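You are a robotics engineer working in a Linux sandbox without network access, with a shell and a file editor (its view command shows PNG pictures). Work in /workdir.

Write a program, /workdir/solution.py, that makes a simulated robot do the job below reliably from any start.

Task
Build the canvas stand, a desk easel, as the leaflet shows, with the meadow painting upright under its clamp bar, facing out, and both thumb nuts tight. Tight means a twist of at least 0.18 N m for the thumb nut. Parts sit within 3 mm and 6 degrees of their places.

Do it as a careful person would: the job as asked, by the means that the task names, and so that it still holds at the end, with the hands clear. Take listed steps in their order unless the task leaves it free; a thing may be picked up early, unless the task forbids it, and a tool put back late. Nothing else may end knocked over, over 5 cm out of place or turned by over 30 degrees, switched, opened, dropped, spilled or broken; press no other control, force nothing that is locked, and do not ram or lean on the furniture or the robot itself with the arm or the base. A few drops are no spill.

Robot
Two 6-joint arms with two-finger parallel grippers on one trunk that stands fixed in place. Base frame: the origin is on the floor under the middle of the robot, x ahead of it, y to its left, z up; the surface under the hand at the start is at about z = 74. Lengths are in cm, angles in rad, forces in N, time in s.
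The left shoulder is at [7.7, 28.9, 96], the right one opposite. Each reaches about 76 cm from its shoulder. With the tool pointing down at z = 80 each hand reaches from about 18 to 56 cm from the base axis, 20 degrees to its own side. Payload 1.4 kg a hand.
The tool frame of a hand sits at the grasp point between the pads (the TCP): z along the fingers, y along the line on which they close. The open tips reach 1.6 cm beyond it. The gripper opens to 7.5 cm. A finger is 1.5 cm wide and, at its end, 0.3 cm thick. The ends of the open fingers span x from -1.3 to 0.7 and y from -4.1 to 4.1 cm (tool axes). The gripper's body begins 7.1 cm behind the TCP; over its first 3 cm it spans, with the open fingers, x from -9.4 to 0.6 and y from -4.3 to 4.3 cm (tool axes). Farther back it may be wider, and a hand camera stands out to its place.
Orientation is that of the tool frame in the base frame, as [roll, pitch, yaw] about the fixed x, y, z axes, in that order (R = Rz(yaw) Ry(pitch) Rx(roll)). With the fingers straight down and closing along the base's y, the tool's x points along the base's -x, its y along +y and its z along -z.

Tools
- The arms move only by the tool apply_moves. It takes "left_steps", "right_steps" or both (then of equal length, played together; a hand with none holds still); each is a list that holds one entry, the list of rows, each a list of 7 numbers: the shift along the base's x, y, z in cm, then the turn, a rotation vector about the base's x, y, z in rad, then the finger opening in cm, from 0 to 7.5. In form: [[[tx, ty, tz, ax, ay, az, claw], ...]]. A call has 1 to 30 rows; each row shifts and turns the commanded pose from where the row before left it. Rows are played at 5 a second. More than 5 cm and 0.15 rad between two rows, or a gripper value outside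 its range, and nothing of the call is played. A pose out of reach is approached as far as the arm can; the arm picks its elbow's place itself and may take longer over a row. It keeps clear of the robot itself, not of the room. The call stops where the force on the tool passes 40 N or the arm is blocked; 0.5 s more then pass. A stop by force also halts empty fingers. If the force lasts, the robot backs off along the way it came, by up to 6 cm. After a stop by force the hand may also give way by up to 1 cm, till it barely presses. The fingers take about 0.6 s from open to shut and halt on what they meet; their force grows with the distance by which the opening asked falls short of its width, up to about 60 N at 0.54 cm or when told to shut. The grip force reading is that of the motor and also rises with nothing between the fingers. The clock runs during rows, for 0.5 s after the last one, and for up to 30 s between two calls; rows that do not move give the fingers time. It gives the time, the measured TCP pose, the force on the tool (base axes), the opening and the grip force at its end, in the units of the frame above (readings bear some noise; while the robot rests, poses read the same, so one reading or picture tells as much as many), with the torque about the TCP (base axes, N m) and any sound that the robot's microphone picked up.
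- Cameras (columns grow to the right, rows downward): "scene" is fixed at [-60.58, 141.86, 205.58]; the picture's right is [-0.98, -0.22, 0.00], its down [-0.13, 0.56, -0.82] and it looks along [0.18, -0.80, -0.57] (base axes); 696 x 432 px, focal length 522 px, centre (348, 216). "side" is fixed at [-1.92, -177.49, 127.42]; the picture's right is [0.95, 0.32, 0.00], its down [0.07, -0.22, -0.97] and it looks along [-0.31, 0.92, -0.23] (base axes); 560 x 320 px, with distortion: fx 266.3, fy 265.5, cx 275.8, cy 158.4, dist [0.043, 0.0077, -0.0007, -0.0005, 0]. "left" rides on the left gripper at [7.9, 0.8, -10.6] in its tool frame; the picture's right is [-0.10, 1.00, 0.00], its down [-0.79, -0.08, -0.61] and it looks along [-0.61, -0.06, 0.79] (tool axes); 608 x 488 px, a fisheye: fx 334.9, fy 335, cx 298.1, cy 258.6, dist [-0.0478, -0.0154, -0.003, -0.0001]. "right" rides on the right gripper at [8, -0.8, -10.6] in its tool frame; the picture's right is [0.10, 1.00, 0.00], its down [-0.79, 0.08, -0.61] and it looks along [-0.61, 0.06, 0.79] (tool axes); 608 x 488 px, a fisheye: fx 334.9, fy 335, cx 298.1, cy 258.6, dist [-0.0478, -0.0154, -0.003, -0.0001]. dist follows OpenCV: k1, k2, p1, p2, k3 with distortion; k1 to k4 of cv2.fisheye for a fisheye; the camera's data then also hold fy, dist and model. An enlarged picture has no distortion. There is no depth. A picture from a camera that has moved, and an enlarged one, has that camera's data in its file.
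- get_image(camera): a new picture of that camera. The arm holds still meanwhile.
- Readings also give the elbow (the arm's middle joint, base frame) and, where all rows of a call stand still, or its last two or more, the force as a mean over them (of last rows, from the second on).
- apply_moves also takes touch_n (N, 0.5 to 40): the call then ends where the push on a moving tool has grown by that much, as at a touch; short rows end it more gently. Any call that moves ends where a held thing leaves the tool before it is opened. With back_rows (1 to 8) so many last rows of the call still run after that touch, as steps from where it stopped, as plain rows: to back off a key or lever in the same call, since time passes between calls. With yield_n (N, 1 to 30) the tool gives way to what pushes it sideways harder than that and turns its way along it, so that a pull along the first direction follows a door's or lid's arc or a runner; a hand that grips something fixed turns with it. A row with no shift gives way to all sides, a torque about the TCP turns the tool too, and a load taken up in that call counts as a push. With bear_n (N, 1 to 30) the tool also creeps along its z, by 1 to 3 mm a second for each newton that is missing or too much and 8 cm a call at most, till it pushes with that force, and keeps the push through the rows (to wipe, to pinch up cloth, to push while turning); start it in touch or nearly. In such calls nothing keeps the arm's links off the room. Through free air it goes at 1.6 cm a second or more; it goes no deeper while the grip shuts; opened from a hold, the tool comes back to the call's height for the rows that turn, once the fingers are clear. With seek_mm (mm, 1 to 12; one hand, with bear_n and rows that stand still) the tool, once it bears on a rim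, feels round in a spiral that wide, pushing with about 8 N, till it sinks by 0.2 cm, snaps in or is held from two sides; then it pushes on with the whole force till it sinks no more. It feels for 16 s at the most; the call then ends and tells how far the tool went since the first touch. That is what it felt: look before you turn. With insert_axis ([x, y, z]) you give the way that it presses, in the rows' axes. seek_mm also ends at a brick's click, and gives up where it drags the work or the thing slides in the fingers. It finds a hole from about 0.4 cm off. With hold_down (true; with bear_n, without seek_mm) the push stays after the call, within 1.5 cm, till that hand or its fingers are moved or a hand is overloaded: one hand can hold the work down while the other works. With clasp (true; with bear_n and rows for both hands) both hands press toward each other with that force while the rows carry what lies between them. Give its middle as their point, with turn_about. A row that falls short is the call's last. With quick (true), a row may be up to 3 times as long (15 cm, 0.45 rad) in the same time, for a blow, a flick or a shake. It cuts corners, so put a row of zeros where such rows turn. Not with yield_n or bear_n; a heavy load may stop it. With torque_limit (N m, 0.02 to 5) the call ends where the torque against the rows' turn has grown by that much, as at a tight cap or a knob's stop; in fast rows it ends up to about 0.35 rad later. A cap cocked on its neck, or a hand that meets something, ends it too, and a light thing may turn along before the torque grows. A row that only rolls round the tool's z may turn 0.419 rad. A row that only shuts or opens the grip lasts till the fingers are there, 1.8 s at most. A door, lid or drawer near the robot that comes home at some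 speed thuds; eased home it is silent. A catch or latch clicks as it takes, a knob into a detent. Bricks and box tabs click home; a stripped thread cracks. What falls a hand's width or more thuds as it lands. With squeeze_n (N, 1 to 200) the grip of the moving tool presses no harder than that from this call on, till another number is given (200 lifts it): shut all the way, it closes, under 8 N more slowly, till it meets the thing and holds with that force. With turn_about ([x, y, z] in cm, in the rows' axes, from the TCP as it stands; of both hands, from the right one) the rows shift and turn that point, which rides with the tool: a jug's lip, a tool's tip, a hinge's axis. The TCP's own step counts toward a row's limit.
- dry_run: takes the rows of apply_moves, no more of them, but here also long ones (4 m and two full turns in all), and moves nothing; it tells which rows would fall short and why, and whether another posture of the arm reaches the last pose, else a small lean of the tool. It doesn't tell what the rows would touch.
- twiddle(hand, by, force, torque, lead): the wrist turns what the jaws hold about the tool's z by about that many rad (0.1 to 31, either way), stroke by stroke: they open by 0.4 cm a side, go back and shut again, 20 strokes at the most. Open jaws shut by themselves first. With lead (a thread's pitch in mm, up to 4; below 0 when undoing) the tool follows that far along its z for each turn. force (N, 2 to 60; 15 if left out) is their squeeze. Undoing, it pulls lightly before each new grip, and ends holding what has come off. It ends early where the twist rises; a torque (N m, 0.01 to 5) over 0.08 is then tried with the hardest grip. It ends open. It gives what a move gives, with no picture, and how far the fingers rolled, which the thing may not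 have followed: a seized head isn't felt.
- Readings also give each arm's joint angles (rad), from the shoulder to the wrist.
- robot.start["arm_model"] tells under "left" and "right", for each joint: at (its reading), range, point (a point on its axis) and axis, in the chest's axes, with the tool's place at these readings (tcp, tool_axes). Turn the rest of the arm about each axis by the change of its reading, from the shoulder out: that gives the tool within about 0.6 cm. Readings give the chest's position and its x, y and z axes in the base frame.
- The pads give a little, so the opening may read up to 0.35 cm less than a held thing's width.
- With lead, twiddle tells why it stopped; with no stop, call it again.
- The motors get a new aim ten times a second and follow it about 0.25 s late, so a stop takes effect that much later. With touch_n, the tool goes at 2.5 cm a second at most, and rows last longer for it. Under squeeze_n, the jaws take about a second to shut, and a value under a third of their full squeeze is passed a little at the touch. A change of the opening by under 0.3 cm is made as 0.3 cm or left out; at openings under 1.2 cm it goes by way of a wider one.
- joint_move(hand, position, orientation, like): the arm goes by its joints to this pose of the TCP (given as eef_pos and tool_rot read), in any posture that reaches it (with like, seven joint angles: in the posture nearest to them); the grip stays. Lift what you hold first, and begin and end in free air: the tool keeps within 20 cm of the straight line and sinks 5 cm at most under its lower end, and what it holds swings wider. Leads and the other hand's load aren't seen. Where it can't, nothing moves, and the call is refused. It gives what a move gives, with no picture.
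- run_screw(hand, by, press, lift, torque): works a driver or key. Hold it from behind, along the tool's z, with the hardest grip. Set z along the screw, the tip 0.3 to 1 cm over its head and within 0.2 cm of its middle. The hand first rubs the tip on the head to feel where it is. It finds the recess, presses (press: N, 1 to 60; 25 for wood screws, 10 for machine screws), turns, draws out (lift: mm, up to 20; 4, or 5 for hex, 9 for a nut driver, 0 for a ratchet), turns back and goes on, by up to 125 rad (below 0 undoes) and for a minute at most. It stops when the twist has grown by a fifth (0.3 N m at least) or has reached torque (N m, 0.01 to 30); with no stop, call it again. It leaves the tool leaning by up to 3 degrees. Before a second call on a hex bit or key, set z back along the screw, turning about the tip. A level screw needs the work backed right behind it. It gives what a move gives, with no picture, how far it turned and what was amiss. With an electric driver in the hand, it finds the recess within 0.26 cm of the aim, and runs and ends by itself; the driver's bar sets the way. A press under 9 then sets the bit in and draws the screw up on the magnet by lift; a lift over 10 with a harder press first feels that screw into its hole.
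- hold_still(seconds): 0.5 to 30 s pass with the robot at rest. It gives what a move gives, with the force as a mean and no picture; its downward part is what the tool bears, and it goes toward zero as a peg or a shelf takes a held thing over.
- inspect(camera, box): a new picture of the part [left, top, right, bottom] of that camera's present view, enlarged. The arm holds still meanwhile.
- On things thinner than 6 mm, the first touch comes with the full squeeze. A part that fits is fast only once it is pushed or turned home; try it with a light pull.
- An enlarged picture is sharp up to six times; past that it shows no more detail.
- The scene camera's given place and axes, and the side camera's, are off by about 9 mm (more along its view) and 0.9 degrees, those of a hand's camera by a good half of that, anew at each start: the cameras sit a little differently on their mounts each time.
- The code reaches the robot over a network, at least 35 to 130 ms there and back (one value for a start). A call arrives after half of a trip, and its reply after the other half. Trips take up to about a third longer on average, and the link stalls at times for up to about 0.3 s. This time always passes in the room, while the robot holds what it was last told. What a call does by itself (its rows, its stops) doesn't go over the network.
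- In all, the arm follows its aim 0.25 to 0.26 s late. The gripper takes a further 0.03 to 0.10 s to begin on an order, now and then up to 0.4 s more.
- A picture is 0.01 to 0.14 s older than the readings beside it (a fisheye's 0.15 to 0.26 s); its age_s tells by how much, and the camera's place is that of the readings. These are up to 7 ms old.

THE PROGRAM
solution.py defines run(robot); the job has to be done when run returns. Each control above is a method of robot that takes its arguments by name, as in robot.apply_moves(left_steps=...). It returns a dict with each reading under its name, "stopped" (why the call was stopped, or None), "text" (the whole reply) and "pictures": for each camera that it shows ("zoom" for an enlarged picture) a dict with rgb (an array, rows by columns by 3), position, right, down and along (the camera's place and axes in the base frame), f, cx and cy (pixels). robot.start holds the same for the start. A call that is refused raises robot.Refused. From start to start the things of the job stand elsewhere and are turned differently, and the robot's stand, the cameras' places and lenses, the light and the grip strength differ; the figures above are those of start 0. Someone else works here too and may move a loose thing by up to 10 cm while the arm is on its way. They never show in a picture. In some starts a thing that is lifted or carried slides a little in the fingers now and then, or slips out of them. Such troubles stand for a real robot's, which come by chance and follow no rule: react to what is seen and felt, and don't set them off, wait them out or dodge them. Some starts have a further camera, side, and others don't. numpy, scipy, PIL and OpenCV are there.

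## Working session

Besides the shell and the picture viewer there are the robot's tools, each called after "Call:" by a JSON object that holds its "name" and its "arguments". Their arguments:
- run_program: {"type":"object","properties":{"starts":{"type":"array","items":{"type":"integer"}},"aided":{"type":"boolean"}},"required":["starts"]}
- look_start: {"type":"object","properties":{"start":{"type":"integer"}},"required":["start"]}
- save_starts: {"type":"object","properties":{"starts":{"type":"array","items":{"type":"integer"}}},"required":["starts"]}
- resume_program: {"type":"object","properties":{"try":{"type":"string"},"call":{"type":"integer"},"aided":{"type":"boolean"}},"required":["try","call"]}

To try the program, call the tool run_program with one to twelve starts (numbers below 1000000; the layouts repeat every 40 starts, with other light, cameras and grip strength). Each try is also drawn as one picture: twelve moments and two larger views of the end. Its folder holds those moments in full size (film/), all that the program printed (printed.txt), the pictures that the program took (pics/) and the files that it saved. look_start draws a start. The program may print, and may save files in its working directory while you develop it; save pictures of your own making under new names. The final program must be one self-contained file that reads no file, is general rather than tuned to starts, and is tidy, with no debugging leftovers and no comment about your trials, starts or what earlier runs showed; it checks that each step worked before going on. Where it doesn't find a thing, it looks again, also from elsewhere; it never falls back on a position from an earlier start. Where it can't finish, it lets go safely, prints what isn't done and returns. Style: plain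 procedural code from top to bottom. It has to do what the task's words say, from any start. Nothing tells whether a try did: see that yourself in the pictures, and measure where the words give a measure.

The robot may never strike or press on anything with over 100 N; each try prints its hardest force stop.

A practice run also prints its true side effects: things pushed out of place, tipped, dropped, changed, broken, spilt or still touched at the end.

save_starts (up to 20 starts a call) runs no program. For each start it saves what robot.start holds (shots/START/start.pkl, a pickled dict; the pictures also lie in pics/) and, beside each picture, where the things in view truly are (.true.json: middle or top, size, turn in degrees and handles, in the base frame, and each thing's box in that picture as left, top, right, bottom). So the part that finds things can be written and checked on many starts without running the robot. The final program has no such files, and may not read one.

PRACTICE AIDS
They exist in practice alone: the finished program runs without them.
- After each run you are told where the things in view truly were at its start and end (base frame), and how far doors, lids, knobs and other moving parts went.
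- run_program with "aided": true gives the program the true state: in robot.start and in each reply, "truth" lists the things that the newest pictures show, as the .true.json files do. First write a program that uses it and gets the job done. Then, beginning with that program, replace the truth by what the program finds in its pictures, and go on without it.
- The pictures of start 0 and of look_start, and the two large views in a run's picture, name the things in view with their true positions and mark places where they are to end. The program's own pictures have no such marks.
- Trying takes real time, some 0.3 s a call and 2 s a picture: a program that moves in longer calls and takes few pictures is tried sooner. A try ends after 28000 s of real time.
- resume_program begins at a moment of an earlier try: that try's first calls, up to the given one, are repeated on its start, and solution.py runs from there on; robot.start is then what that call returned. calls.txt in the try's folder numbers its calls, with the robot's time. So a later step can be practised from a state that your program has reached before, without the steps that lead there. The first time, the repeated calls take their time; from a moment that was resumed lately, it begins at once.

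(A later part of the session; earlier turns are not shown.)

```bash
cd /workdir; cat src/1_geometry.py src/2_shapes.py src/4_estimate.py
```

```text
"""Build the canvas stand with the meadow painting in it.

The hand cameras find the parts by fitting their shapes to the pictures; the same fits calibrate
both arms.  A small planner picks arms, grasps and paths.  Every step is checked by sight or feel.
Lengths are in cm, angles in rad, forces in N; poses are 4 x 4 matrices and may come in stacks.
"""
from contextlib import suppress
from copy import deepcopy
from types import SimpleNamespace

import cv2
import numpy as np
from scipy.spatial.transform import Rotation

PI = np.pi
EYE = np.eye(4)
HANDS = ("left", "right")
OTHER = {"left": "right", "right": "left"}
SIDE = {"left": 1, "right": -1}
TABLE_Z = 74.0

S = SimpleNamespace()  # everything the program knows; filled by begin()


class Trouble(Exception):
    """A step did not work out; the text says what went wrong."""


# ------------------------------------------------------------------------------------ geometry

def length(v):
    return np.sqrt((np.asarray(v) ** 2).sum(-1))


def unit(v):
    return np.asarray(v) / (length(v)[..., None] + 1e-12)


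def dot(a, b):
    return (a * b).sum(-1)


def skew(v):
    return np.cross(np.eye(3), np.asarray(v)[..., None, :])


def nudge(step):
    """Pose from six numbers: a rotation vector and a shift."""
    step = np.asarray(step, float)
    angle = length(step[..., :3])[..., None, None]
    K = skew(unit(step[..., :3]))
    T = np.zeros(step.shape[:-1] + (4, 4))
    T[..., :3, :3] = np.eye(3) + np.sin(angle) * K + (1 - np.cos(angle)) * (K @ K)
    T[..., :3, 3] = step[..., 3:]
    T[..., 3, 3] = 1
    return T


def step_of(T):
    """The six numbers that nudge() turns into this pose."""
    turn = Rotation.from_matrix(T[..., :3, :3].reshape(-1, 3, 3)).as_rotvec()
    return np.concatenate([turn.reshape(T.shape[:-2] + (3,)), T[..., :3, 3]], -1)


def at(x=0.0, y=0.0, z=0.0):
    place = np.stack(np.broadcast_arrays(x, y, z), -1)
    T = np.tile(EYE, place.shape[:-1] + (1, 1))
    T[..., :3, 3] = place
    return T


def turn(axis, angle):
    """Rotation about the x, y or z axis (0, 1 or 2)."""
    i, j = (axis + 1) % 3, (axis + 2) % 3
    T = np.tile(EYE, np.shape(angle) + (1, 1))
    T[..., i, i] = T[..., j, j] = np.cos(angle)
    T[..., j, i] = np.sin(angle)
    T[..., i, j] = -T[..., j, i]
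    return T


def inv(T):
    out = np.array(T)
    out[..., :3, :3] = np.swapaxes(T[..., :3, :3], -1, -2)
    out[..., :3, 3] = -(out[..., :3, :3] @ T[..., :3, 3:])[..., 0]
    return out


def rotated(T, vectors):
    return vectors @ np.swapaxes(T[..., :3, :3], -1, -2)


def placed(T, points):
    return rotated(T, points) + T[..., None, :3, 3]


def adjoint(T):
    """Carries a small step from the axes of T to the axes that T is given in."""
    R = T[:3, :3]
    return np.block([[R, np.zeros((3, 3))], [skew(T[:3, 3]) @ R, R]])


def aimed(place, z, x):
    """Pose whose z points along z, with its x as near to x as can be."""
    place, z, x = np.broadcast_arrays(place, unit(z), x)
    x = unit(x - z * dot(x, z)[..., None])
    T = np.tile(EYE, z.shape[:-1] + (1, 1))
    T[..., :3, :] = np.stack([x, np.cross(z, x), z, place], -1)
    return T


def between(A, B, share):
    """Poses on the straight way from A to B."""
    return A @ nudge(np.multiply.outer(share, step_of(inv(A) @ B)))


def apart(A, B):
    """Distance and angle between poses."""
    step = step_of(inv(A) @ B)
    return length(step[..., 3:]), length(step[..., :3])


def grid(*ranges):
    """Every combination of the values, as one flat array for each range."""
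    return [a.ravel() for a in np.meshgrid(*ranges, indexing="ij")]


# ------------------------------------------------------------------------------------ the things

# Colours as (brightness, red over green, green over blue) in logarithms, relative to the table.
COLOURS = {
    "table": ((-0.15, 0.02, 0.03), (0.35, 0.06, 0.08)),
    "wood": ((0.10, 0.22, 0.41), (0.42, 0.065, 0.11)),
    "walnut": ((-0.62, 0.42, 0.33), (0.42, 0.10, 0.14)),
    "green": ((-0.35, -0.22, 0.25), (0.45, 0.08, 0.10)),
    "brass": ((-0.20, 0.26, 0.92), (0.55, 0.10, 0.21)),
    "meadow": ((-0.30, -0.17, 0.76), (0.45, 0.12, 0.23)),
    "sky": ((0.00, -0.20, -0.15), (0.40, 0.09, 0.09)),
    "paper": ((0.60, 0.04, 0.08), (0.25, 0.06, 0.08)),
    "dark": ((-1.30, 0.00, 0.00), (0.35, 0.10, 0.12)),
}
CLASSES = list(COLOURS) + ["pale", None]
ZERO = np.zeros(3)
X, Y, Z = np.eye(3)


def line(a, b, out, face, other=ZERO, radius=0.0, colour=None, gap=0.9):
    """Samples along an edge: centre, tangent, outward, the two face normals, radius, colour."""
    a, b = np.array(a, float), np.array(b, float)
    count = int(np.clip(length(b - a) / gap + 1, 2, 16))
    rim = min(0.25, 0.25 * length(b - a)) * unit(b - a)
    return [np.r_[p, unit(b - a), out, face, other, radius, CLASSES.index(colour)]
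            for p in np.linspace(a + rim, b - rim, count)]


def circle(centre, radius, face, outward, colour, round_off=0.0, count=20):
    """Samples round the outer (outward 1) or the inner (outward -1) rim of a flat face."""
    rows = []
    for a in np.arange(count) * 2 * PI / count:
        ray = np.array([np.cos(a), np.sin(a), 0])
        wall = ray if outward > 0 and not round_off else ZERO
        rows.append(np.r_[centre + radius * ray, np.cross(Z, ray), outward * ray, face, wall, round_off,
                          CLASSES.index(colour)])
    return rows


def moved(rows, T):
    rows = np.array(rows)
    vectors = rotated(T, rows[:, 3:15].reshape(-1, 3)).reshape(-1, 12)
    return list(np.hstack([placed(T, rows[:, :3]), vectors, rows[:, 15:]]))


def box(T, size, colour, bevel=0.03):
    half, rows = np.array(size) / 2, []
    for k, a, b in zip(*grid(range(3), (-1, 1), (-1, 1))):
        along, face, other = np.eye(3)[k], a * np.eye(3)[k - 1], b * np.eye(3)[k - 2]
        mid = (face + other) * (half - bevel)
        rows += line(mid - along * half, mid + along * half, unit(face + other), face, other, bevel, colour)
    return SimpleNamespace(pose=T, half=half, corner=0.0, rows=moved(rows, T))


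def drum(low, high, radius, colour):
    rows = circle(high * Z, radius, Z, 1, colour) + circle(low * Z, radius, -Z, 1, colour)
    if radius < 0.5:
        rows = []
    for face, other in ((X, Y), (Y, -X), (-X, -Y), (-Y, X)):
        rows += line(low * Z, high * Z, unit(face + other), face, other, radius, colour, 0.5)
    half = np.array([radius, radius, (high - low) / 2])
    return SimpleNamespace(pose=at(z=(low + high) / 2), half=half, corner=radius, rows=rows)


def square_hole(T, wide, deep, colour, face=Z):
    rows = []
    for out, along in ((X, Y), (-X, Y), (Y, X), (-Y, X)):
        half = np.array([wide, deep, 0]) / 2
        rows += line((-out - along) * half, (-out + along) * half, out, face, colour=colour, gap=0.5)
    return moved(rows, T)


def depth_to(poses, half, corner, points):
    """Signed distance of points (..., n, 3) from each of k solids, as (..., k, n)."""
    local = np.abs(placed(inv(poses), points[..., None, :, :])) - half[:, None]
    a, b = local[..., 0] + corner[:, None], local[..., 1] + corner[:, None]
    flat = np.hypot(np.maximum(a, 0), np.maximum(b, 0)) + np.minimum(np.maximum(a, b), 0) - corner[:, None]
    tall = local[..., 2]
    return np.hypot(np.maximum(flat, 0), np.maximum(tall, 0)) + np.minimum(np.maximum(flat, tall), 0)


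def shape(solids, marks=(), lies=(EYE,), twins=(EYE,), flip=None):
    """A rigid thing.  lies: the ways it can rest on the table, the usual one first;
    twins: the turns that leave it unchanged; flip: a turn that leaves it looking much the same."""
    form = SimpleNamespace(poses=np.array([s.pose for s in solids]), half=np.array([s.half for s in solids]),
                           corner=np.array([s.corner for s in solids]), twins=np.array(twins), flip=flip)
    rows = np.array([row for s in solids for row in s.rows])
    tips = rows[:, :3] + rows[:, 15:16] * unit(rows[:, 9:12] + rows[:, 12:15])
    form.skin = tips
    for k in (9, 12):
        beyond = tips + 0.2 * rows[:, k:k + 3] - 0.1 * rows[:, 21 - k:24 - k]
        keep = depth_to(form.poses, form.half, form.corner, beyond).min(0) > 0
        rows, tips = rows[keep], tips[keep]
    rows = np.vstack([rows, *marks])
    form.centre, form.tangent, form.out, form.face, form.other = rows[:, :15].reshape(-1, 5, 3).swapaxes(0, 1)
    form.radius, form.colour = rows[:, 15], rows[:, 16].astype(int)
    form.middle = (form.skin.min(0) + form.skin.max(0)) / 2
    form.reach = length(form.skin - form.middle).max()
    form.lies = []
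    for way in lies:
        middle = rotated(way, form.middle)
        form.lies.append(at(-middle[0], -middle[1], TABLE_Z - rotated(way, form.skin)[:, 2].min()) @ way)
    return form


def bar(size, offset, hole, colour, extra=(), **traits):
    """A cross bar; its origin is on the underside, midway between the two holes."""
    marks = []
    for x, (z, face) in ((x, top) for x in (-6, 6) for top in ((size[2], Z), (0, -Z))):
        if len(hole) == 2:
            marks += square_hole(at(x, 0, z), *hole, colour, face)
        else:
            marks += circle(np.array([x, 0, z]), hole[0] / 2, face, -1, colour, count=10)
    return shape([box(at(0, offset, size[2] / 2), size, colour), *extra], marks, **traits)


LEAN = np.radians(10)
RISE = at(0, 2.7, 6.2) @ turn(0, -LEAN)  # midway between the socket mouths, z along the uprights
RING = at(7.5, -5.68, 2.0)
REST_FLOOR = 0.8  # the painting stands this high in its rest
HALF_TURN = turn(2, PI)
ROLLS = turn(0, np.array([0, PI, PI / 2, -PI / 2]))
SPINS = turn(2, np.arange(24) * PI / 12)
LEAFLET_SHEET = at(0, -9.5, 0.2) @ turn(0, -PI / 6)


def finger_outline():
    """The edges of the open fingers that the hand's own camera sees against the table."""
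    outer = ((0.54, 0.37, 1.35), (0.56, 0.62, -0.1), (0.58, 0.78, -1.15), (0.6, 1.33, -2.55), (0.63, 2.26, -4.85))
    inner = ((-1.17, 0.07, 1.1), (-1.5, 0.02, 0.45), (-2.85, 0.08, -1.2), (-4.2, 0.18, -2.6))
    rows = []
    for side in (-1, 1):
        for corners, out in ((outer, side * Y), (inner, -side * Y)):
            corners = (np.array(corners) + 3.75 * Y) * (1, side, 1)
            for a, b in zip(corners, corners[1:]):
                rows += line(a, b, out, X, colour="dark", gap=0.3)
        rows += line((0.52, 3.8 * side, 1.5), (0.52, 4.05 * side, 1.5), Z, X, colour="dark")
    return rows


def all_shapes():
    sockets = [box(RISE @ at(x, 0, -2.3), (3.6, 2.7, 4.6), "wood", 0.08) for x in (-6, 6)]
    mouths = square_hole(RISE @ at(-6), 2.08, 1.28, "wood") + square_hole(RISE @ at(6), 2.08, 1.28, "wood")
    ring = [row for way in (1, -1) for row in circle(RING[:3, 3] + 0.3 * Z, 2.25, Z, way, "brass", 0.25)]
    # A long outward vector marks a soft border: it is judged by its colours and not fitted as an edge.
    scenery = (line((-8, -0.8, 7.3), (8, -0.8, 7.3), 5 * Z, -Y, colour="meadow", gap=1.5)
               + line((-8, -0.8, 13), (3, -0.8, 13), 4 * Z, -Y, colour="sky", gap=1.5)
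               + line((-9, -0.8, 1), (-9, -0.8, 6), -1.5 * X, -Y, colour="meadow", gap=0.6)
               + line((9, -0.8, 1), (9, -0.8, 6), 1.5 * X, -Y, colour="meadow", gap=0.6))
    return {
        "base": shape([box(at(z=1), (22, 17, 2), "wood", 0.15), *sockets], mouths + ring, flip=HALF_TURN),
        "upright": shape([box(at(z=6), (2, 1.2, 12), "wood", 0.08), box(at(z=16.35), (1.4, 1.2, 8.7), "wood", 0.08),
                          drum(20.7, 23.1, 0.3, None)], lies=[turn(0, -PI / 2), turn(1, PI / 2)],
                         twins=(EYE, HALF_TURN), flip=at(z=20.7) @ turn(0, PI)),
        "ledge": bar((20, 5.2, 1.4), -1.3, (2.08, 1.28), "walnut", lies=ROLLS, flip=at(y=-2.6) @ HALF_TURN,
                     extra=[box(at(0, -3.58, 1.75), (20, 0.64, 0.7), "walnut", 0.1)]),
        "back rail": bar((15.6, 2.7, 1.8), 0, (1.48, 1.28), "wood", lies=ROLLS[[0, 2]],
                         twins=(EYE, HALF_TURN)),
        "clamp bar": bar((15.6, 5.1, 1.4), -1.2, (1.48, 1.28), "green", lies=ROLLS, flip=at(y=-2.4) @ HALF_TURN,
                         extra=[box(at(0, y, -0.3), (15.6, 0.45, 0.6), "green") for y in (1.12, -3.52)]),
        "head rail": bar((15.6, 2.4, 1.2), 0, (0.8,), "walnut", lies=ROLLS[[0, 2]], twins=(EYE, HALF_TURN)),
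        "nut": shape([drum(0.4, 1.4, 1.3, "brass"), drum(0, 0.4, 0.8, "brass")],
                     circle(1.4 * Z, 0.33, Z, -1, None, count=8) + circle(ZERO, 0.33, -Z, -1, None, count=8),
                     lies=ROLLS[:3], twins=SPINS),
        "cup": shape([drum(0, 4.2, 1.85, "pale")], circle(4.2 * Z, 1.52, Z, -1, "pale"), lies=ROLLS[:3], twins=SPINS),
        "painting": shape([box(at(z=6.5), (18, 1.6, 13), None, 0.05)], scenery, lies=ROLLS[[0, 3, 2]]),
        "rest": shape([box(at(z=0.4), (12, 6, 0.8), "wood", 0.12)]
                      + [box(at(0, y, 1.8), (11, 1.0, 2), "wood", 0.12) for y in (-1.4, 1.4)]),
        "fingers": shape([box(at(-4.4, 0, -8.1), (10, 10, 2), None)], finger_outline()),
        "leaflet": shape([box(LEAFLET_SHEET @ at(0, 0.2, 15.05), (42, 0.4, 30.1), "paper")]),
    }


SHAPES = all_shapes()
KINDS = {"leaflet": "leaflet", "base": "base", "painting": "painting", "rest": "rest", "ledge": "ledge",
         "clamp bar": "clamp bar", "upright 1": "upright", "upright 2": "upright", "back rail": "back rail",
         "head rail": "head rail", "cup": "cup", "nut 1": "nut", "nut 2": "nut"}
UPRIGHTS = ("upright 1", "upright 2")
BARS = ("ledge", "back rail", "clamp bar", "head rail")
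NUTS = ("nut 1", "nut 2")

SOCKET_DEPTH = 3.6
SHOULDER, NECK, STUD = np.array([12, 20.7, 23.1]) - SOCKET_DEPTH  # the steps of an upright, over its socket
PAINTING_TOP = 14.3
THREAD = 0.7  # a nut slides down its stud to this height before the thread takes it
PIVOT = at(z=-SOCKET_DEPTH / 2)
LEANING = RISE @ PIVOT @ turn(0, -0.033) @ inv(PIVOT)  # the uprights sink back as far as their sockets allow
# Where each part ends up on the base, and the heights over that place at which it meets a closer fit.
SEATS = {
    "upright 1": (RISE @ at(-6, 0, -SOCKET_DEPTH), [SOCKET_DEPTH]),
    "upright 2": (RISE @ at(6, 0, -SOCKET_DEPTH), [SOCKET_DEPTH]),
    "ledge": (RISE, [STUD, NECK, SHOULDER]),
    "back rail": (LEANING @ at(z=SHOULDER), [STUD - SHOULDER, NECK - SHOULDER]),
    "painting": (RISE @ at(0, -2.2, 1.4), [0.7]),
    "clamp bar": (LEANING @ at(z=PAINTING_TOP), [STUD - PAINTING_TOP, NECK - PAINTING_TOP]),
    "head rail": (LEANING @ at(z=NECK), [STUD - NECK]),
    "nut 1": (LEANING @ at(-6, 0, NECK + 1.2), [STUD - NECK - 1.2]),
    "nut 2": (LEANING @ at(6, 0, NECK + 1.2), [STUD - NECK - 1.2]),
    "cup": (RING, [0.6]),
}


# ------------------------------------------------------------------------------------ what is where
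# One Kalman filter holds the errors of both arms and the poses of all things.  An arm has six rows of
# six: joint offsets, errors of its root and its flange, sag under weight, camera mount, passing drift.

ARM_SLOT = {"left": slice(0, 36), "right": slice(36, 72)}
SLOT = {name: slice(72 + 6 * k, 78 + 6 * k) for k, name in enumerate(KINDS)}
STATE = 72 + 6 * len(KINDS)
DRIFT = np.array([0.0015, 0.0015, 0.002, 0.003, 0.003, 0.003])
SAG = np.array([0, 0.5, 0.7, 9, 6, 0]) * 1e-4
ARM_SPREAD = np.r_[[0.04] * 6, [0.015] * 3, [0.4] * 3, [0.01] * 3, [0.15] * 3,
                   0, 1e-4, 1.5e-4, 5e-4, 5e-4, 8e-4, [0.008] * 3, 0.3, 0.35, 0.6, DRIFT]


def spread(angles, shifts, axes=EYE):
    """Covariance of a pose from its spreads about and along the given axes."""
    A = np.kron(np.eye(2), axes[:3, :3])
    return A @ np.diag(np.r_[np.broadcast_to(angles, 3), np.broadcast_to(shifts, 3)] ** 2) @ A.T


def shifted(covariance, T):
    """A covariance given in the axes of T, in the axes that T is given in."""
    return adjoint(T) @ covariance @ adjoint(T).T


def table_spread(T, angle, shift):
    """Covariance, in its own axes, of a thing that lies on the table."""
    return spread((0.002, 0.002, angle), (shift, shift, 0.02), inv(T))


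def note_joints(hand, joints):
    """Take a new joint reading; the drift fades as the arm moves."""
    arm = S.arm[hand]
    change = np.abs(joints - arm.joints).max()
    keep = np.exp(-change / 0.15) * (0.85 if change > 0 else 1)
    drift = np.arange(STATE)[ARM_SLOT[hand]][30:]
    S.x[drift] *= keep
    S.P[drift] *= keep
    S.P[:, drift] *= keep
    S.P[drift, drift] += (1 - keep ** 2) * DRIFT ** 2
    frames = arm_frames(arm.root, joints)
    masses = ((2, frames[2][:3, 3]), (3, frames[3][:3, 3]), (6, (frames[6] @ at(-3, 0, -12))[:3, 3]))
    arm.joints = joints
    arm.lever = np.array([sum(np.cross(place - frames[k][:3, 3], -Z) @ frames[k][:3, axis]
                              for link, place in masses if link > k) for k, axis in enumerate(JOINT_AXES)])


def true_root(hand):
    return S.arm[hand].root @ nudge(S.x[ARM_SLOT[hand]][6:12])


def true_joints(hand, x=None):
    offsets, _, _, sag, _, drift = (S.x if x is None else x)[ARM_SLOT[hand]].reshape(6, 6)
    return S.arm[hand].joints + offsets + (SAG + sag) * S.arm[hand].lever + drift


def chain(name, x):
    """World pose of a hand or thing in state x, and how it shifts and turns with that state."""
    if name == "table":
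        return EYE, np.zeros((6, STATE))
    if name in HANDS:
        errors = x[ARM_SLOT[name]].reshape(6, 6)
        root = S.arm[name].root @ nudge(errors[1])
        frames = arm_frames(root, true_joints(name, x))
        T = frames[-1] @ nudge(errors[2])
        axes = np.stack([adjoint(F)[:, axis] for F, axis in zip(frames, JOINT_AXES)], 1)
        J = np.zeros((6, STATE))
        J[:, ARM_SLOT[name]] = np.hstack([axes, adjoint(root), adjoint(T), axes * S.arm[name].lever,
                                          np.zeros((6, 6)), axes])
        return T, J
    thing = S.things[name]
    T, J = chain(thing.parent, x)
    T = T @ thing.pose @ nudge(x[SLOT[name]])
    J[:, SLOT[name]] += adjoint(T)
    return T, J


def camera_chain(hand, x):
    T, J = chain(hand, x)
    mount = np.arange(STATE)[ARM_SLOT[hand]][24:30]
    T = T @ S.arm[hand].mount @ nudge(x[mount])
    J[:, mount] += adjoint(T)
    return T, J


def where(name):
    return chain(name, S.x)[0]


def form_of(name):
    return SHAPES[KINDS.get(name, "fingers")]


def middle_of(name):
    return placed(where(name), form_of(name).middle[None])[0]


def put(name, parent, T, covariance):
    """Start the belief about a thing anew: it is at world pose T and moves with its parent."""
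    S.things[name] = SimpleNamespace(parent=parent, pose=inv(where(parent)) @ T, firm=False, trust=2)
    slot = SLOT[name]
    S.x[slot] = S.P[slot] = S.P[:, slot] = 0
    S.P[slot, slot] = covariance


def loosen(name, covariance):
    S.P[SLOT[name], SLOT[name]] += covariance
    S.things[name].firm = False


def retwin(name, twin):
    """Describe a symmetric thing by another of its equal poses."""
    S.things[name].pose = S.things[name].pose @ twin
    A, slot = adjoint(inv(twin)), SLOT[name]
    S.P[slot] = A @ S.P[slot]
    S.P[:, slot] = S.P[:, slot] @ A.T


def forget(name):
    S.last_seen[name] = middle_of(name)
    del S.things[name]


def commit(x, P):
    S.x, S.P = x.copy(), (P + P.T) / 2
    for name, thing in S.things.items():
        thing.pose = thing.pose @ nudge(S.x[SLOT[name]])
        S.x[SLOT[name]] = 0


def children(parent):
    return [name for name, thing in S.things.items() if thing.parent == parent]
```

```bash
cd /workdir; cat src/3_arms.py src/5_vision.py
```

```text
# ------------------------------------------------------------------------------------ the arms

JOINT_AXES = (2, 1, 1, 1, 2, 0)
LINKS = (EYE, at(2, 0, 0), at(0, 0, 26.4) @ turn(1, -PI / 2), at(24.5, 0, 6), at(7.4, 0, 0), EYE)
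FLANGE = at(16.63, 0, -4.4) @ turn(1, PI / 2)
UPPER_ARM, FOREARM, ELBOW_BEND = 26.4, np.hypot(24.5, 6), np.arctan2(6, 24.5)
JOINT_LOW = np.array([-2.0, -1.536, 0.035, -1.536, -1.536, -2.059])
JOINT_HIGH = np.array([2.0, 2.059, 3.054, 1.536, 1.536, 2.059])


def arm_frames(root, joints):
    """The frames of the six joints and of the tool."""
    frames, T = [], root
    for k, axis in enumerate(JOINT_AXES):
        T = T @ LINKS[k] @ turn(axis, joints[..., k])
        frames.append(T)
    return frames + [T @ FLANGE]


def arm_joints(root, T):
    """Joint angles for tool poses, and how far the wrist stays short of a stretched arm."""
    T = inv(root) @ T @ inv(FLANGE)
    wrist = T[..., :3, 3]
    yaw = np.arctan2(wrist[..., 1], wrist[..., 0])
    A = turn(2, -yaw) @ T
    pitch = np.arctan2(-A[..., 2, 0], A[..., 0, 0])
    out = A[..., 0, 3] - 2 - 7.4 * np.cos(pitch)
    up = wrist[..., 2] + 7.4 * np.sin(pitch)
    span = np.hypot(out, up)
    bend = np.arccos(np.clip((span ** 2 - UPPER_ARM ** 2 - FOREARM ** 2) / (2 * UPPER_ARM * FOREARM), -1, 1))
    shoulder = np.arctan2(out, up) - np.arctan2(FOREARM * np.sin(bend), UPPER_ARM + FOREARM * np.cos(bend))
    elbow = bend + ELBOW_BEND
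    joints = [yaw, shoulder, elbow, pitch - shoulder - elbow + PI / 2,
              np.arcsin(np.clip(A[..., 1, 0], -1, 1)), np.arctan2(-A[..., 1, 2], A[..., 1, 1])]
    return np.stack(joints, -1), UPPER_ARM + FOREARM - span


def read_joints(reply, hand):
    q, s = reply[hand + "_joint angles"], -SIDE[hand]
    return np.array([s * q[0], q[1], q[3], q[4], s * (PI / 2 - q[5]), s * q[6]])


def hand_balls():
    """Balls (centre, radius, finger side) that fill the gripper, in the tool's axes."""
    balls = []
    for z, back, radius in ((1.42, -1.2, 0.17), (0.6, -1.6, 0.24), (-0.3, -2.2, 0.33), (-1.3, -3.1, 0.45),
                            (-2.5, -4.2, 0.63), (-3.7, -5.4, 0.85), (-5.0, -6.7, 1.1), (-6.2, -8.0, 1.25)):
        for x, side in zip(*grid(np.linspace(back + radius, 0.6 - radius, 3 if z > 0 else 4), (-1, 1))):
            balls.append((x, side * radius, z, radius, side))
    balls += [(x, y, -8.2, 1.3, 0) for x, y in zip(*grid(np.linspace(-8.2, -0.6, 4), np.linspace(-4, 4, 4)))]
    balls += [(-0.3, y, -7.1, 0.8, 0) for y in np.linspace(-3, 3, 6)] + [(-4.4, 0, z, 3.2, 0) for z in (-11.5, -15)]
    balls += [(x, 0, -12, 0.7, 0) for x in (0, 1.5, 3, 4.5, 6)] + [(8.4, 0, -11.3, 1.9, 0)]
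    return np.array(balls)


HAND_BALLS = hand_balls()
PAD = np.array([-0.35, 0, 0.9])  # the middle of the pads' tips
ARM_BALLS = ((1, 0, 0, 4.5), (1, 0, 7, 3.8), (1, 0, 13, 3.8), (1, 0, 20, 3.8), (2, 0, 0, 4.5), (2, 4, 6, 3.8),
             (2, 9, 6, 3.3), (2, 14, 6, 3.3), (2, 19, 6, 3.3), (3, 0, 0, 4.0), (3, 4, 4, 3.5), (4, 0, 0, 3.3),
             (4, 0, 4.5, 3.3), (4, 0, 8, 3.3))  # joint, x, z, radius
BALL_RADII = np.r_[HAND_BALLS[:, 3], [ball[3] for ball in ARM_BALLS]]


def gripper_points(opening):
    return HAND_BALLS[:, :3] + np.multiply.outer(np.asarray(opening) / 2, HAND_BALLS[:, 4:] * Y)


def true_frames(hand, joints):
    """The frames of an arm at true joint angles, with the errors of its root and its flange."""
    frames = arm_frames(true_root(hand), joints)
    return frames[:-1] + [frames[-1] @ nudge(S.x[ARM_SLOT[hand]][12:18])]


def ball_centres(hand, joints, opening):
    """Where the balls of a whole arm are at these true joint angles."""
    frames = true_frames(hand, joints)
    links = [placed(frames[k], np.array([[x, 0, z]], float)) for k, x, z, _ in ARM_BALLS]
    return np.concatenate([placed(frames[-1], gripper_points(opening))] + links, -2)


# ------------------------------------------------------------------------------------ pictures

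GOOD = 0.45  # a thing counts as seen when this share of its outline is found
OPPONENTS = np.array([[0.2, 0.3, 0.1], [1.0, -1.0, 0.0], [0.4, 0.4, -0.8]], np.float32)


def project(lens, points):
    x, y, z = np.moveaxis(points, -1, 0)
    if lens.get("model") == "fisheye":
        off = np.hypot(x, y) + 1e-9
        angle = np.minimum(np.arctan2(off, z), 1.45)
        gain = angle * np.polyval([*lens["dist"][::-1], 1], angle * angle) / off
    else:
        gain = 1 / np.maximum(z, 1e-3)
    return np.stack([lens["f"] * gain * x + lens["cx"], lens.get("fy", lens["f"]) * gain * y + lens["cy"]], -1) - 0.5


def rays(lens, pixels):
    """Directions, in the camera's axes, of the pixels of a fisheye picture."""
    flat = (pixels + 0.5 - (lens["cx"], lens["cy"])) / lens["f"]
    angle = length(flat)
    for _ in range(8):
        angle = np.minimum(length(flat) / np.polyval([*lens["dist"][::-1], 1], angle * angle), 1.45)
    return np.concatenate([np.sin(angle)[..., None] * unit(flat), np.cos(angle)[..., None]], -1)


def sample(image, pixels):
    u, v = np.moveaxis(pixels.astype(np.float32), -1, 0)
    return cv2.remap(image, u, v, cv2.INTER_LINEAR, borderMode=cv2.BORDER_REPLICATE)


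def cell(pic, pixels):
    """Row and column of the pixels, held inside the picture."""
    rows, columns = pic.cover.shape
    return (np.clip(pixels[..., 1] + 0.5, 0, rows - 1).astype(int),
            np.clip(pixels[..., 0] + 0.5, 0, columns - 1).astype(int))


def robot_cover(lens, camera):
    """For each pixel the distance from which on the robot or the picture's border hides things."""
    rows, columns = lens["rgb"].shape[:2]
    cover = np.full((rows, columns), 1e3, np.float32)
    centres = np.vstack([ball_centres(h, true_joints(h), S.arm[h].opening) for h in HANDS])
    centres, radii = placed(inv(camera), centres), np.tile(BALL_RADII, 2) + 0.3
    spots = project(lens, centres)
    sizes = length(project(lens, centres + radii[:, None] * unit(np.cross(centres, Z + 0.01 * X))) - spots)
    for k in np.argsort(-length(centres)):
        if centres[k, 2] > radii[k] and np.abs(spots[k]).max() < 5000:
            cv2.circle(cover, tuple(spots[k].astype(int)), int(min(sizes[k], 3000)),
                       float(length(centres[k]) - radii[k] / 2), -1)
    cv2.rectangle(cover, (0, 0), (columns - 1, rows - 1), 0, 6)
    if lens.get("model") == "fisheye":
        v, u = np.ogrid[:rows, :columns]
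        cover[np.hypot(u - lens["cx"], v - lens["cy"]) > 0.95 * lens["f"]] = 0
    return cover


def table_grey(lens, camera, tones):
    """The commonest colour where the middle of the table must be."""
    x, y = grid(np.arange(38, 62, 0.5), np.arange(-45, 45, 0.5))
    pixels = project(lens, placed(inv(camera), np.stack([x, y, TABLE_Z + 0 * x], -1)))
    pixels = pixels[(np.abs(pixels - (304, 160)) < (270, 150)).all(1)]
    found = sample(tones, pixels[None])[0]
    found = found[found[:, 0] > np.percentile(found[:, 0], 25)][::3]
    alike = length(found[:, None, 1:] - found[None, :, 1:]) < 0.07
    plain = np.exp(-(found[:, 2] / 0.6) ** 2)
    return np.median(found[alike[np.argmax(alike.sum(1) * plain)]], 0)


def prepare(hand, lens):
    """A picture with all that the searches and fits need of it."""
    arm, camera = S.arm[hand], camera_chain(hand, S.x)[0]
    zoom = 1.0 if lens.get("model") == "fisheye" else float(np.clip(lens["f"] / 335, 1, 2.5))
    rgb = lens["rgb"].astype(np.float32)
    logs = np.log(cv2.GaussianBlur(rgb, (0, 0), 1.0 * zoom) + 6)
    tones = np.dstack([logs[..., 1], logs[..., 0] - logs[..., 1], logs[..., 1] - logs[..., 2]])
    if arm.grey is None:
        arm.grey = table_grey(lens, camera, tones)
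    tones -= arm.grey
    odds = np.stack([np.exp(-0.5 * (((tones - np.float32(mean)) / np.float32(width)) ** 2).sum(-1))
                     for mean, width in COLOURS.values()])
    odds /= odds.sum(0) + 0.004
    ridge = tones[..., 0] - cv2.GaussianBlur(tones[..., 0], (0, 0), 5 * zoom)
    pale = np.clip(ridge / 0.12, 0, 1) * (odds[0] + odds[CLASSES.index("paper")])
    balance = np.exp([-arm.grey[1], 0, arm.grey[2]]).astype(np.float32)
    return SimpleNamespace(hand=hand, lens=lens, zoom=zoom, cover=robot_cover(lens, camera),
                           odds=np.concatenate([odds, pale[None], np.full_like(pale, 0.5)[None]]),
                           image=(cv2.GaussianBlur(rgb, (0, 0), 0.6 * zoom) * balance) @ OPPONENTS.T)


def outline(form, T, pick):
    """For poses T in the camera's axes: which edge samples show, whether on the silhouette, and their
    places and outward directions in the thing's axes."""
    view = unit(inv(T)[:, None, :3, 3] - form.centre[pick])
    first, second = dot(view, form.face[pick]) > 0, dot(view, form.other[pick]) > 0
    pose, k = np.nonzero((first != second) | (first & (form.radius[pick] < 0.2) & (len(T) == 1)))
    rim, view, k = (first != second)[pose, k], view[pose, k], pick[k]
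    across = unit(np.cross(form.tangent[k], view))
    across *= np.sign(dot(across, form.out[k]) + 1e-9)[:, None]
    points = form.centre[k] + form.radius[k, None] * np.where(rim[:, None], across, form.out[k])
    return pose, k, rim, points, across


def contrast(pic, form, T, stride=1):
    """How well each pose lays the thing's silhouette on a patch of its colour, and the samples in view."""
    pose, k, rim, points, across = outline(form, T, np.nonzero(form.colour < len(CLASSES) - 1)[0][::stride])
    pose, k, points, across = pose[rim], k[rim], points[rim], across[rim] * length(form.out[k[rim]])[:, None]
    R = T[pose, :3, :3]
    points, across = (R @ points[..., None])[..., 0] + T[pose, :3, 3], (R @ across[..., None])[..., 0]
    inner, outer = cell(pic, project(pic.lens, points - 0.22 * across)), cell(pic, project(pic.lens, points + 0.45 * across))
    shown = (np.minimum(pic.cover[inner], pic.cover[outer]) > length(points)) & (points[:, 2] > 0)
    colour = form.colour[k]
    value = pic.odds[(colour, *inner)] * (1 - pic.odds[(colour, *outer)]) * (0.6 + 0.4 * pic.odds[(0, *outer)])
    count = np.bincount(pose, shown, len(T))
    return np.bincount(pose, value * shown, len(T)) / (count + 0.3 * (np.bincount(pose, None, len(T)) - count) + 1), count


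def scenery(x):
    """All solids of the known things, in the world."""
    names = list(S.things)
    return (np.concatenate([chain(n, x)[0] @ form_of(n).poses for n in names]),
            np.concatenate([form_of(n).half - 0.3 * form_of(n).corner[:, None] * (1, 1, 0) for n in names]))


def hidden(solids, eye, points):
    """Which points lie behind a solid, seen from the eye."""
    poses, half = inv(solids[0]), np.maximum(solids[1][:, None] - 0.06, 0.01)
    start = placed(poses, eye[None])
    way = placed(poses, points) - start + 1e-9
    near, far = (-half - start) / way, (half - start) / way
    enter, leave = np.minimum(near, far).max(-1), np.maximum(near, far).min(-1)
    return ((enter < leave) & (enter < 1) & (leave > 0)).any(0)


def find_edges(pic, name, x, span, solids):
    """Look across each visible edge sample for the edge in the picture, up to span pixels off."""
    form, T, camera = form_of(name), chain(name, x)[0], camera_chain(pic.hand, x)[0]
    pick = np.nonzero((length(form.out) < 1.1) & ((name in KINDS) | (form.colour < len(CLASSES) - 1)))[0]
    _, k, rim, points, across = outline(form, (inv(camera) @ T)[None], pick)
    seen = placed(inv(camera) @ T, points)
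    pixels = project(pic.lens, seen)
    shown = (seen[:, 2] > 1) & (length(seen) > 7.5)
    if name in KINDS:
        shown &= pic.cover[cell(pic, pixels)] > length(seen)
        shown[shown] = ~hidden(solids, camera[:3, 3], placed(T, (points + 0.05 * across)[shown]))
    if (shown & rim).sum() < 6:
        return None
    share = shown[rim].mean()
    k, rim, points, across, seen, pixels = (a[shown] for a in (k, rim, points, across, seen, pixels))
    along = unit(project(pic.lens, seen + 0.01 * rotated(inv(camera) @ T, form.tangent[k])) - pixels)
    normal = along[:, ::-1] * (1, -1)
    normal *= np.sign(dot(normal, project(pic.lens, seen + 0.01 * rotated(inv(camera) @ T, across)) - pixels))[:, None]
    offsets = np.arange(-span - 1, span + 1.1, 0.5)
    track = pixels[:, None] + pic.zoom * offsets[:, None] * normal[:, None]
    profile = sum(sample(pic.image, track + pic.zoom * aside * along[:, None]) for aside in (-1.5, 0, 1.5)) / 3
    slope = length(profile[:, 2:] - profile[:, :-2]) / (profile[..., :1].mean(1) + 15)
    colour, reach = form.colour[k, None], 2 * pic.zoom * normal[:, None]
    agree = pic.odds[(colour, *cell(pic, track - reach))] * (1 - 0.7 * pic.odds[(colour, *cell(pic, track + reach))])
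    agree = np.where(rim[:, None], agree, 0.3)[:, 2:-2]
    peak = (slope[:, 1:-1] >= slope[:, 2:]) & (slope[:, 1:-1] > slope[:, :-2])
    score = peak * np.sqrt(slope[:, 1:-1]) * (0.25 + agree) * np.exp(-(offsets[2:-2] / span) ** 2)
    best, each = score.argmax(1), np.arange(len(k))
    before, top, after = (slope[each, best + d] for d in range(3))
    offset = offsets[best + 2] + 0.25 * (before - after) / np.minimum(before - 2 * top + after, -1e-9)
    weight = peak[each, best] * np.clip((top - 0.02) / 0.05, 0, 1) * np.where(rim, 1, 0.4)
    return SimpleNamespace(k=k, rim=rim, points=points, normal=normal, weight=weight, agree=agree[each, best],
                           target=pixels + pic.zoom * offset[:, None] * normal, offset=offset, shown=share)


def relative_chain(pic, name, x):
    """A thing's pose in the camera's axes, and its step in its own axes for a change of the state."""
    T, J = chain(name, x)
    camera, K = camera_chain(pic.hand, x)
    return inv(camera) @ T, adjoint(inv(T)) @ (J - K)


def edge_information(pic, T, edges, softness, middle):
    """Normal equations of one thing's edge misfits for a step of that thing."""
    pixels = project(pic.lens, placed(T, edges.points))
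    slopes = np.stack([dot(project(pic.lens, placed(T, edges.points + 1e-3 * e)) - pixels, edges.normal) / 1e-3
                       for e in np.eye(3)], 1)
    A, misfit = np.hstack([np.cross(edges.points, slopes), slopes]), dot(edges.target - pixels, edges.normal)
    noise = np.hypot(0.7 * pic.zoom, 0.04 * length(slopes))
    weight = edges.weight / noise ** 2 / (1 + (misfit / (softness * noise)) ** 2) ** 2
    info, pull = A.T @ (A * weight[:, None]), A.T @ (weight * misfit)
    blunt = np.linalg.inv(np.eye(6) + info @ shifted(spread(0.002, 0.02), at(*middle)))
    return blunt @ info, blunt @ pull


def fit(pic, names, x, spans=(7, 5, 3, 2, 2)):
    """Adjust the state so that the things' edges lie on the picture's.  Returns the state, its
    covariance, and for each thing in view the share of its silhouette that was found."""
    P, found = S.P, {}
    for span in spans:
        solids = scenery(x) if S.things else None
        found = {name: find_edges(pic, name, x, span, solids) for name in names}
        found = {name: edges for name, edges in found.items() if edges is not None}
        for softness in (0.8 * span, 0.4 * span + 0.7) if found else ():
            H, info, pull = [], np.zeros((6 * len(found),) * 2), []
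            for k, (name, edges) in enumerate(found.items()):
                T, J = relative_chain(pic, name, x)
                info[6 * k:6 * k + 6, 6 * k:6 * k + 6], b = edge_information(pic, T, edges, softness, form_of(name).middle)
                H.append(J)
                pull.append(b)
            H = np.vstack(H)
            gain = S.P @ H.T @ np.linalg.inv(np.eye(len(H)) + info @ H @ S.P @ H.T)
            step = S.x - x + gain @ (np.concatenate(pull) + info @ H @ (x - S.x))
            x = x + step / max(1, np.abs((H @ step).reshape(-1, 6) / (0.1, 0.1, 0.1, 2, 2, 2)).max())
            P = S.P - gain @ info @ H @ S.P
    return x, P, {name: support(edges) for name, edges in found.items()}


def support(edges):
    good = (np.abs(edges.offset) < 1.3) * edges.weight * np.clip(edges.agree / 0.15, 0, 1)
    return good[edges.rim].sum() / (edges.rim.sum() + 2)


def explore(pic, names, P, x):
    """Random search, within the covariance P, for the state that best lays the things on their colours."""
    values, axes = np.linalg.eigh(P)
    root = (axes * np.sqrt(np.maximum(values, 0))).T
    chains = [(form_of(name), *relative_chain(pic, name, x)) for name in names]
    elite = np.zeros((1, STATE))
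    for scale in (1.3, 0.6, 0.3, 0.15, 0.07):
        trials = elite[S.random.integers(len(elite), size=700)] + scale * S.random.normal(size=(700, STATE)) @ root
        trials = np.vstack([elite, trials])
        score = 0
        for form, T, J in chains:
            poses = nudge(trials @ (adjoint(T) @ J).T) @ T if len(names) > 1 else T @ nudge(trials @ J.T)
            score = score + contrast(pic, form, poses, 3 if len(names) > 1 else 1)[0] * np.sqrt(form.reach)
        elite = trials[np.argsort(-score)[:int(2 + 10 * scale)]]
    return x + elite[0]


def doubt(pic, name, P):
    """By how many pixels the thing may be off in the picture."""
    T, J = relative_chain(pic, name, S.x)
    form = form_of(name)
    points = form.skin[::7]
    G = np.concatenate([-skew(points), np.tile(np.eye(3), (len(points), 1, 1))], -1) @ J
    return 335 * np.mean(np.sqrt(dot(G @ P, G).sum(-1)) / length(placed(T, points)))


def shown_share(pic, name):
    """The share of a thing's outline that should show in the picture."""
    edges = find_edges(pic, name, S.x, 2, scenery(S.x))
    return 0 if edges is None else edges.shown


def track(pic, names):
    """Fit some things together and take over what those with enough support tell."""
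    start = S.x
    x, P, shares = fit(pic, names, start)
    if names and sum(shares.values()) < 0.85 * len(names) and np.median([doubt(pic, name, S.P) for name in names]) > 4.5:
        guess = explore(pic, names, S.P, S.x)
        other = fit(pic, names, guess)
        if sum(other[2].values()) > sum(shares.values()) + 0.03 * len(names):
            start, (x, P, shares) = guess, other
    good = [name for name in shares if shares[name] > GOOD]
    if good and len(good) < len(shares):
        x, P, _ = fit(pic, good, start)
    if good:
        commit(x, P)
    for name in good:
        S.things[name].firm = True
    return shares


def slack(name):
    """Covariance of what may have happened to a thing unseen."""
    if S.things[name].parent in HANDS:
        return shifted(spread((0.01, 0.15, 0.01), (0.5, 0.03, 0.5)), inv(S.things[name].pose) @ at(*PAD))
    return table_spread(where(name), 0.12, 1.0)


def pooled(shares, sizes):
    """The support of several things taken as one."""
    return sum(shares.get(name, 0) * size for name, size in sizes.items()) / sum(sizes.values())


def regain(pic, name, sizes):
    """Look for a thing, with what it carries, in a wider range round its place; only a clear find is kept."""
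    before, laden = deepcopy((S.x, S.P, S.things)), bool(children(name))
    loosen(name, slack(name) * min(1 + laden * (2 - S.things[name].trust), 5) ** 2)
    shares = track(pic, list(sizes))
    if pooled(shares, sizes) > (0.55 if len(sizes) > 2 else 0.65):
        return shares
    S.x, S.P, S.things = before
    return {}


def absorb(pic):
    """Bring the belief in line with a picture.  Returns the support of each thing that should show."""
    due = {name: find_edges(pic, name, S.x, 2, scenery(S.x)) for name in S.things}
    groups = {name: {part: due[part].rim.sum() for part in [name] + children(name) if due[part]}
              for name in S.things if S.things[name].parent != "base"}
    shares = track(pic, [part for name, group in groups.items() if S.things[name].firm for part in group])
    for name, group in groups.items():
        if group and not S.things[name].firm:
            shares.update(track(pic, list(group)))
        if name in shares and S.things[name].parent != OTHER[pic.hand]:
            if pooled(shares, group) < GOOD and (due[name].shown > 0.35 or sum(group.values()) > 120):
                shares.update(regain(pic, name, group))
            shares[name] = max(shares.get(name, 0), pooled(shares, group))
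    return shares


def claimed(pic, names):
    """Mask of the pixels that these things fill."""
    mask, camera = np.zeros(pic.cover.shape, np.uint8), inv(camera_chain(pic.hand, S.x)[0])
    for name in names:
        form = form_of(name)
        for T, half in zip(camera @ where(name) @ form.poses, form.half):
            cuts = [np.linspace(-h, h, int(h / 4) + 2) for h in half + 0.1]
            for a, b, c in zip(*grid(*(range(len(cut) - 1) for cut in cuts))):
                corners = placed(T, np.stack(grid(cuts[0][a:a + 2], cuts[1][b:b + 2], cuts[2][c:c + 2]), -1))
                if corners[:, 2].min() > 1:
                    cv2.fillConvexPoly(mask, cv2.convexHull(project(pic.lens, corners).astype(np.int32)), 1)
    return mask > 0


def likeliest(pic, name, ways):
    """Score and pose on the table that best suit a thing which may lie anywhere in the picture."""
    form, camera = form_of(name), camera_chain(pic.hand, S.x)[0]
    colour = np.bincount(form.colour[form.colour < len(CLASSES) - 1]).argmax()
    taken = claimed(pic, set(S.things) - {name, *children(name)})
    pixels = np.argwhere((pic.odds[colour] > 0.5) & (pic.cover > 100) & ~taken)[:, ::-1]
    if len(pixels) < 10:
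        return 0, None
    count = min(30000, 40 * len(pixels))
    sight = rotated(camera, rays(pic.lens, pixels[S.random.integers(len(pixels), size=count)].astype(float)))
    yaw = S.random.uniform(-PI, PI, count)
    poses = turn(2, yaw / 5 - PI / 2 if name == "leaflet" else yaw) @ np.array(form.lies)[S.random.choice(ways, count)]
    poses[:, 2, 3] += REST_FLOOR * (name == "painting" and len(ways) == 1)
    anchors = (form.centre - 0.25 * form.out)[form.colour == colour]
    anchors = anchors[S.random.integers(len(anchors), size=(2, count))]
    anchors = anchors[0] + (anchors[1] - anchors[0]) * S.random.uniform(0, name not in ("cup", "painting"), (count, 1))
    anchors = placed(poses, anchors[:, None])[:, 0]
    spots = camera[:3, 3] + sight * ((anchors[:, 2] - camera[2, 3]) / np.minimum(sight[:, 2], -1e-3))[:, None] - anchors
    poses = (at(spots[:, 0], spots[:, 1]) @ poses)[(np.abs(spots[:, :2] - (55, 0)) < (40, 70)).all(1)]
    for keep, stride, jitter in ((150, 3, 0), (40, 2, 0.08), (20, 2, 0.04), (10, 1, 0.02), (1, 1, 0.01)):
        if not len(poses):
            return 0, None
        if jitter:
            poses = np.repeat(poses, 1500 // len(poses), 0)
            dx, dy, yaw = jitter * S.random.normal(size=(3, len(poses))) * (np.arange(len(poses)) % 10 > 0)
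            middles = at(*placed(poses, form.middle[None])[:, 0].T)
            poses = middles @ at(dx * (2 + form.reach), dy * (2 + form.reach)) @ turn(2, yaw) @ inv(middles) @ poses
        score = contrast(pic, form, inv(camera) @ poses, stride)[0]
        score *= ~taken[cell(pic, project(pic.lens, placed(inv(camera) @ poses, form.middle[None])[:, 0]))]
        order = np.argsort(-score)[:keep]
        poses, score = poses[order], score[order]
    return score[0], poses[0]


def settle(pic, name, T):
    """Fit a thing on the table, and its look-alike turn, from a rough pose; keep the better if it is good."""
    form, before, best = form_of(name), (S.x.copy(), S.P.copy(), dict(S.things)), None
    for guess in [T] + ([T @ form.flip] if form.flip is not None else []):
        put(name, "table", guess, table_spread(guess, 0.5, 10))
        x, P, shares = fit(pic, [name], S.x, (9, 7, 5, 3, 3, 2, 2))
        share = shares.get(name, 0) * (form.reach > 4 or shown_share(pic, name) > 0.7)
        if best is None or share > best[0]:
            best = (share, x, P, S.things[name])
    S.x, S.P, S.things = before
    if best[0] > 0.55:
        S.things[name] = best[3]
        best[3].firm, best[3].trust = True, 0
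        commit(*best[1:3])
    return best[0]


def discover(pic, name, any_way=False):
    """Search the whole picture for a thing on the table."""
    score, T = likeliest(pic, name, range(len(form_of(name).lies) if any_way else 1))
    share = settle(pic, name, T) if score > 0.25 else 0
    return score, share
```

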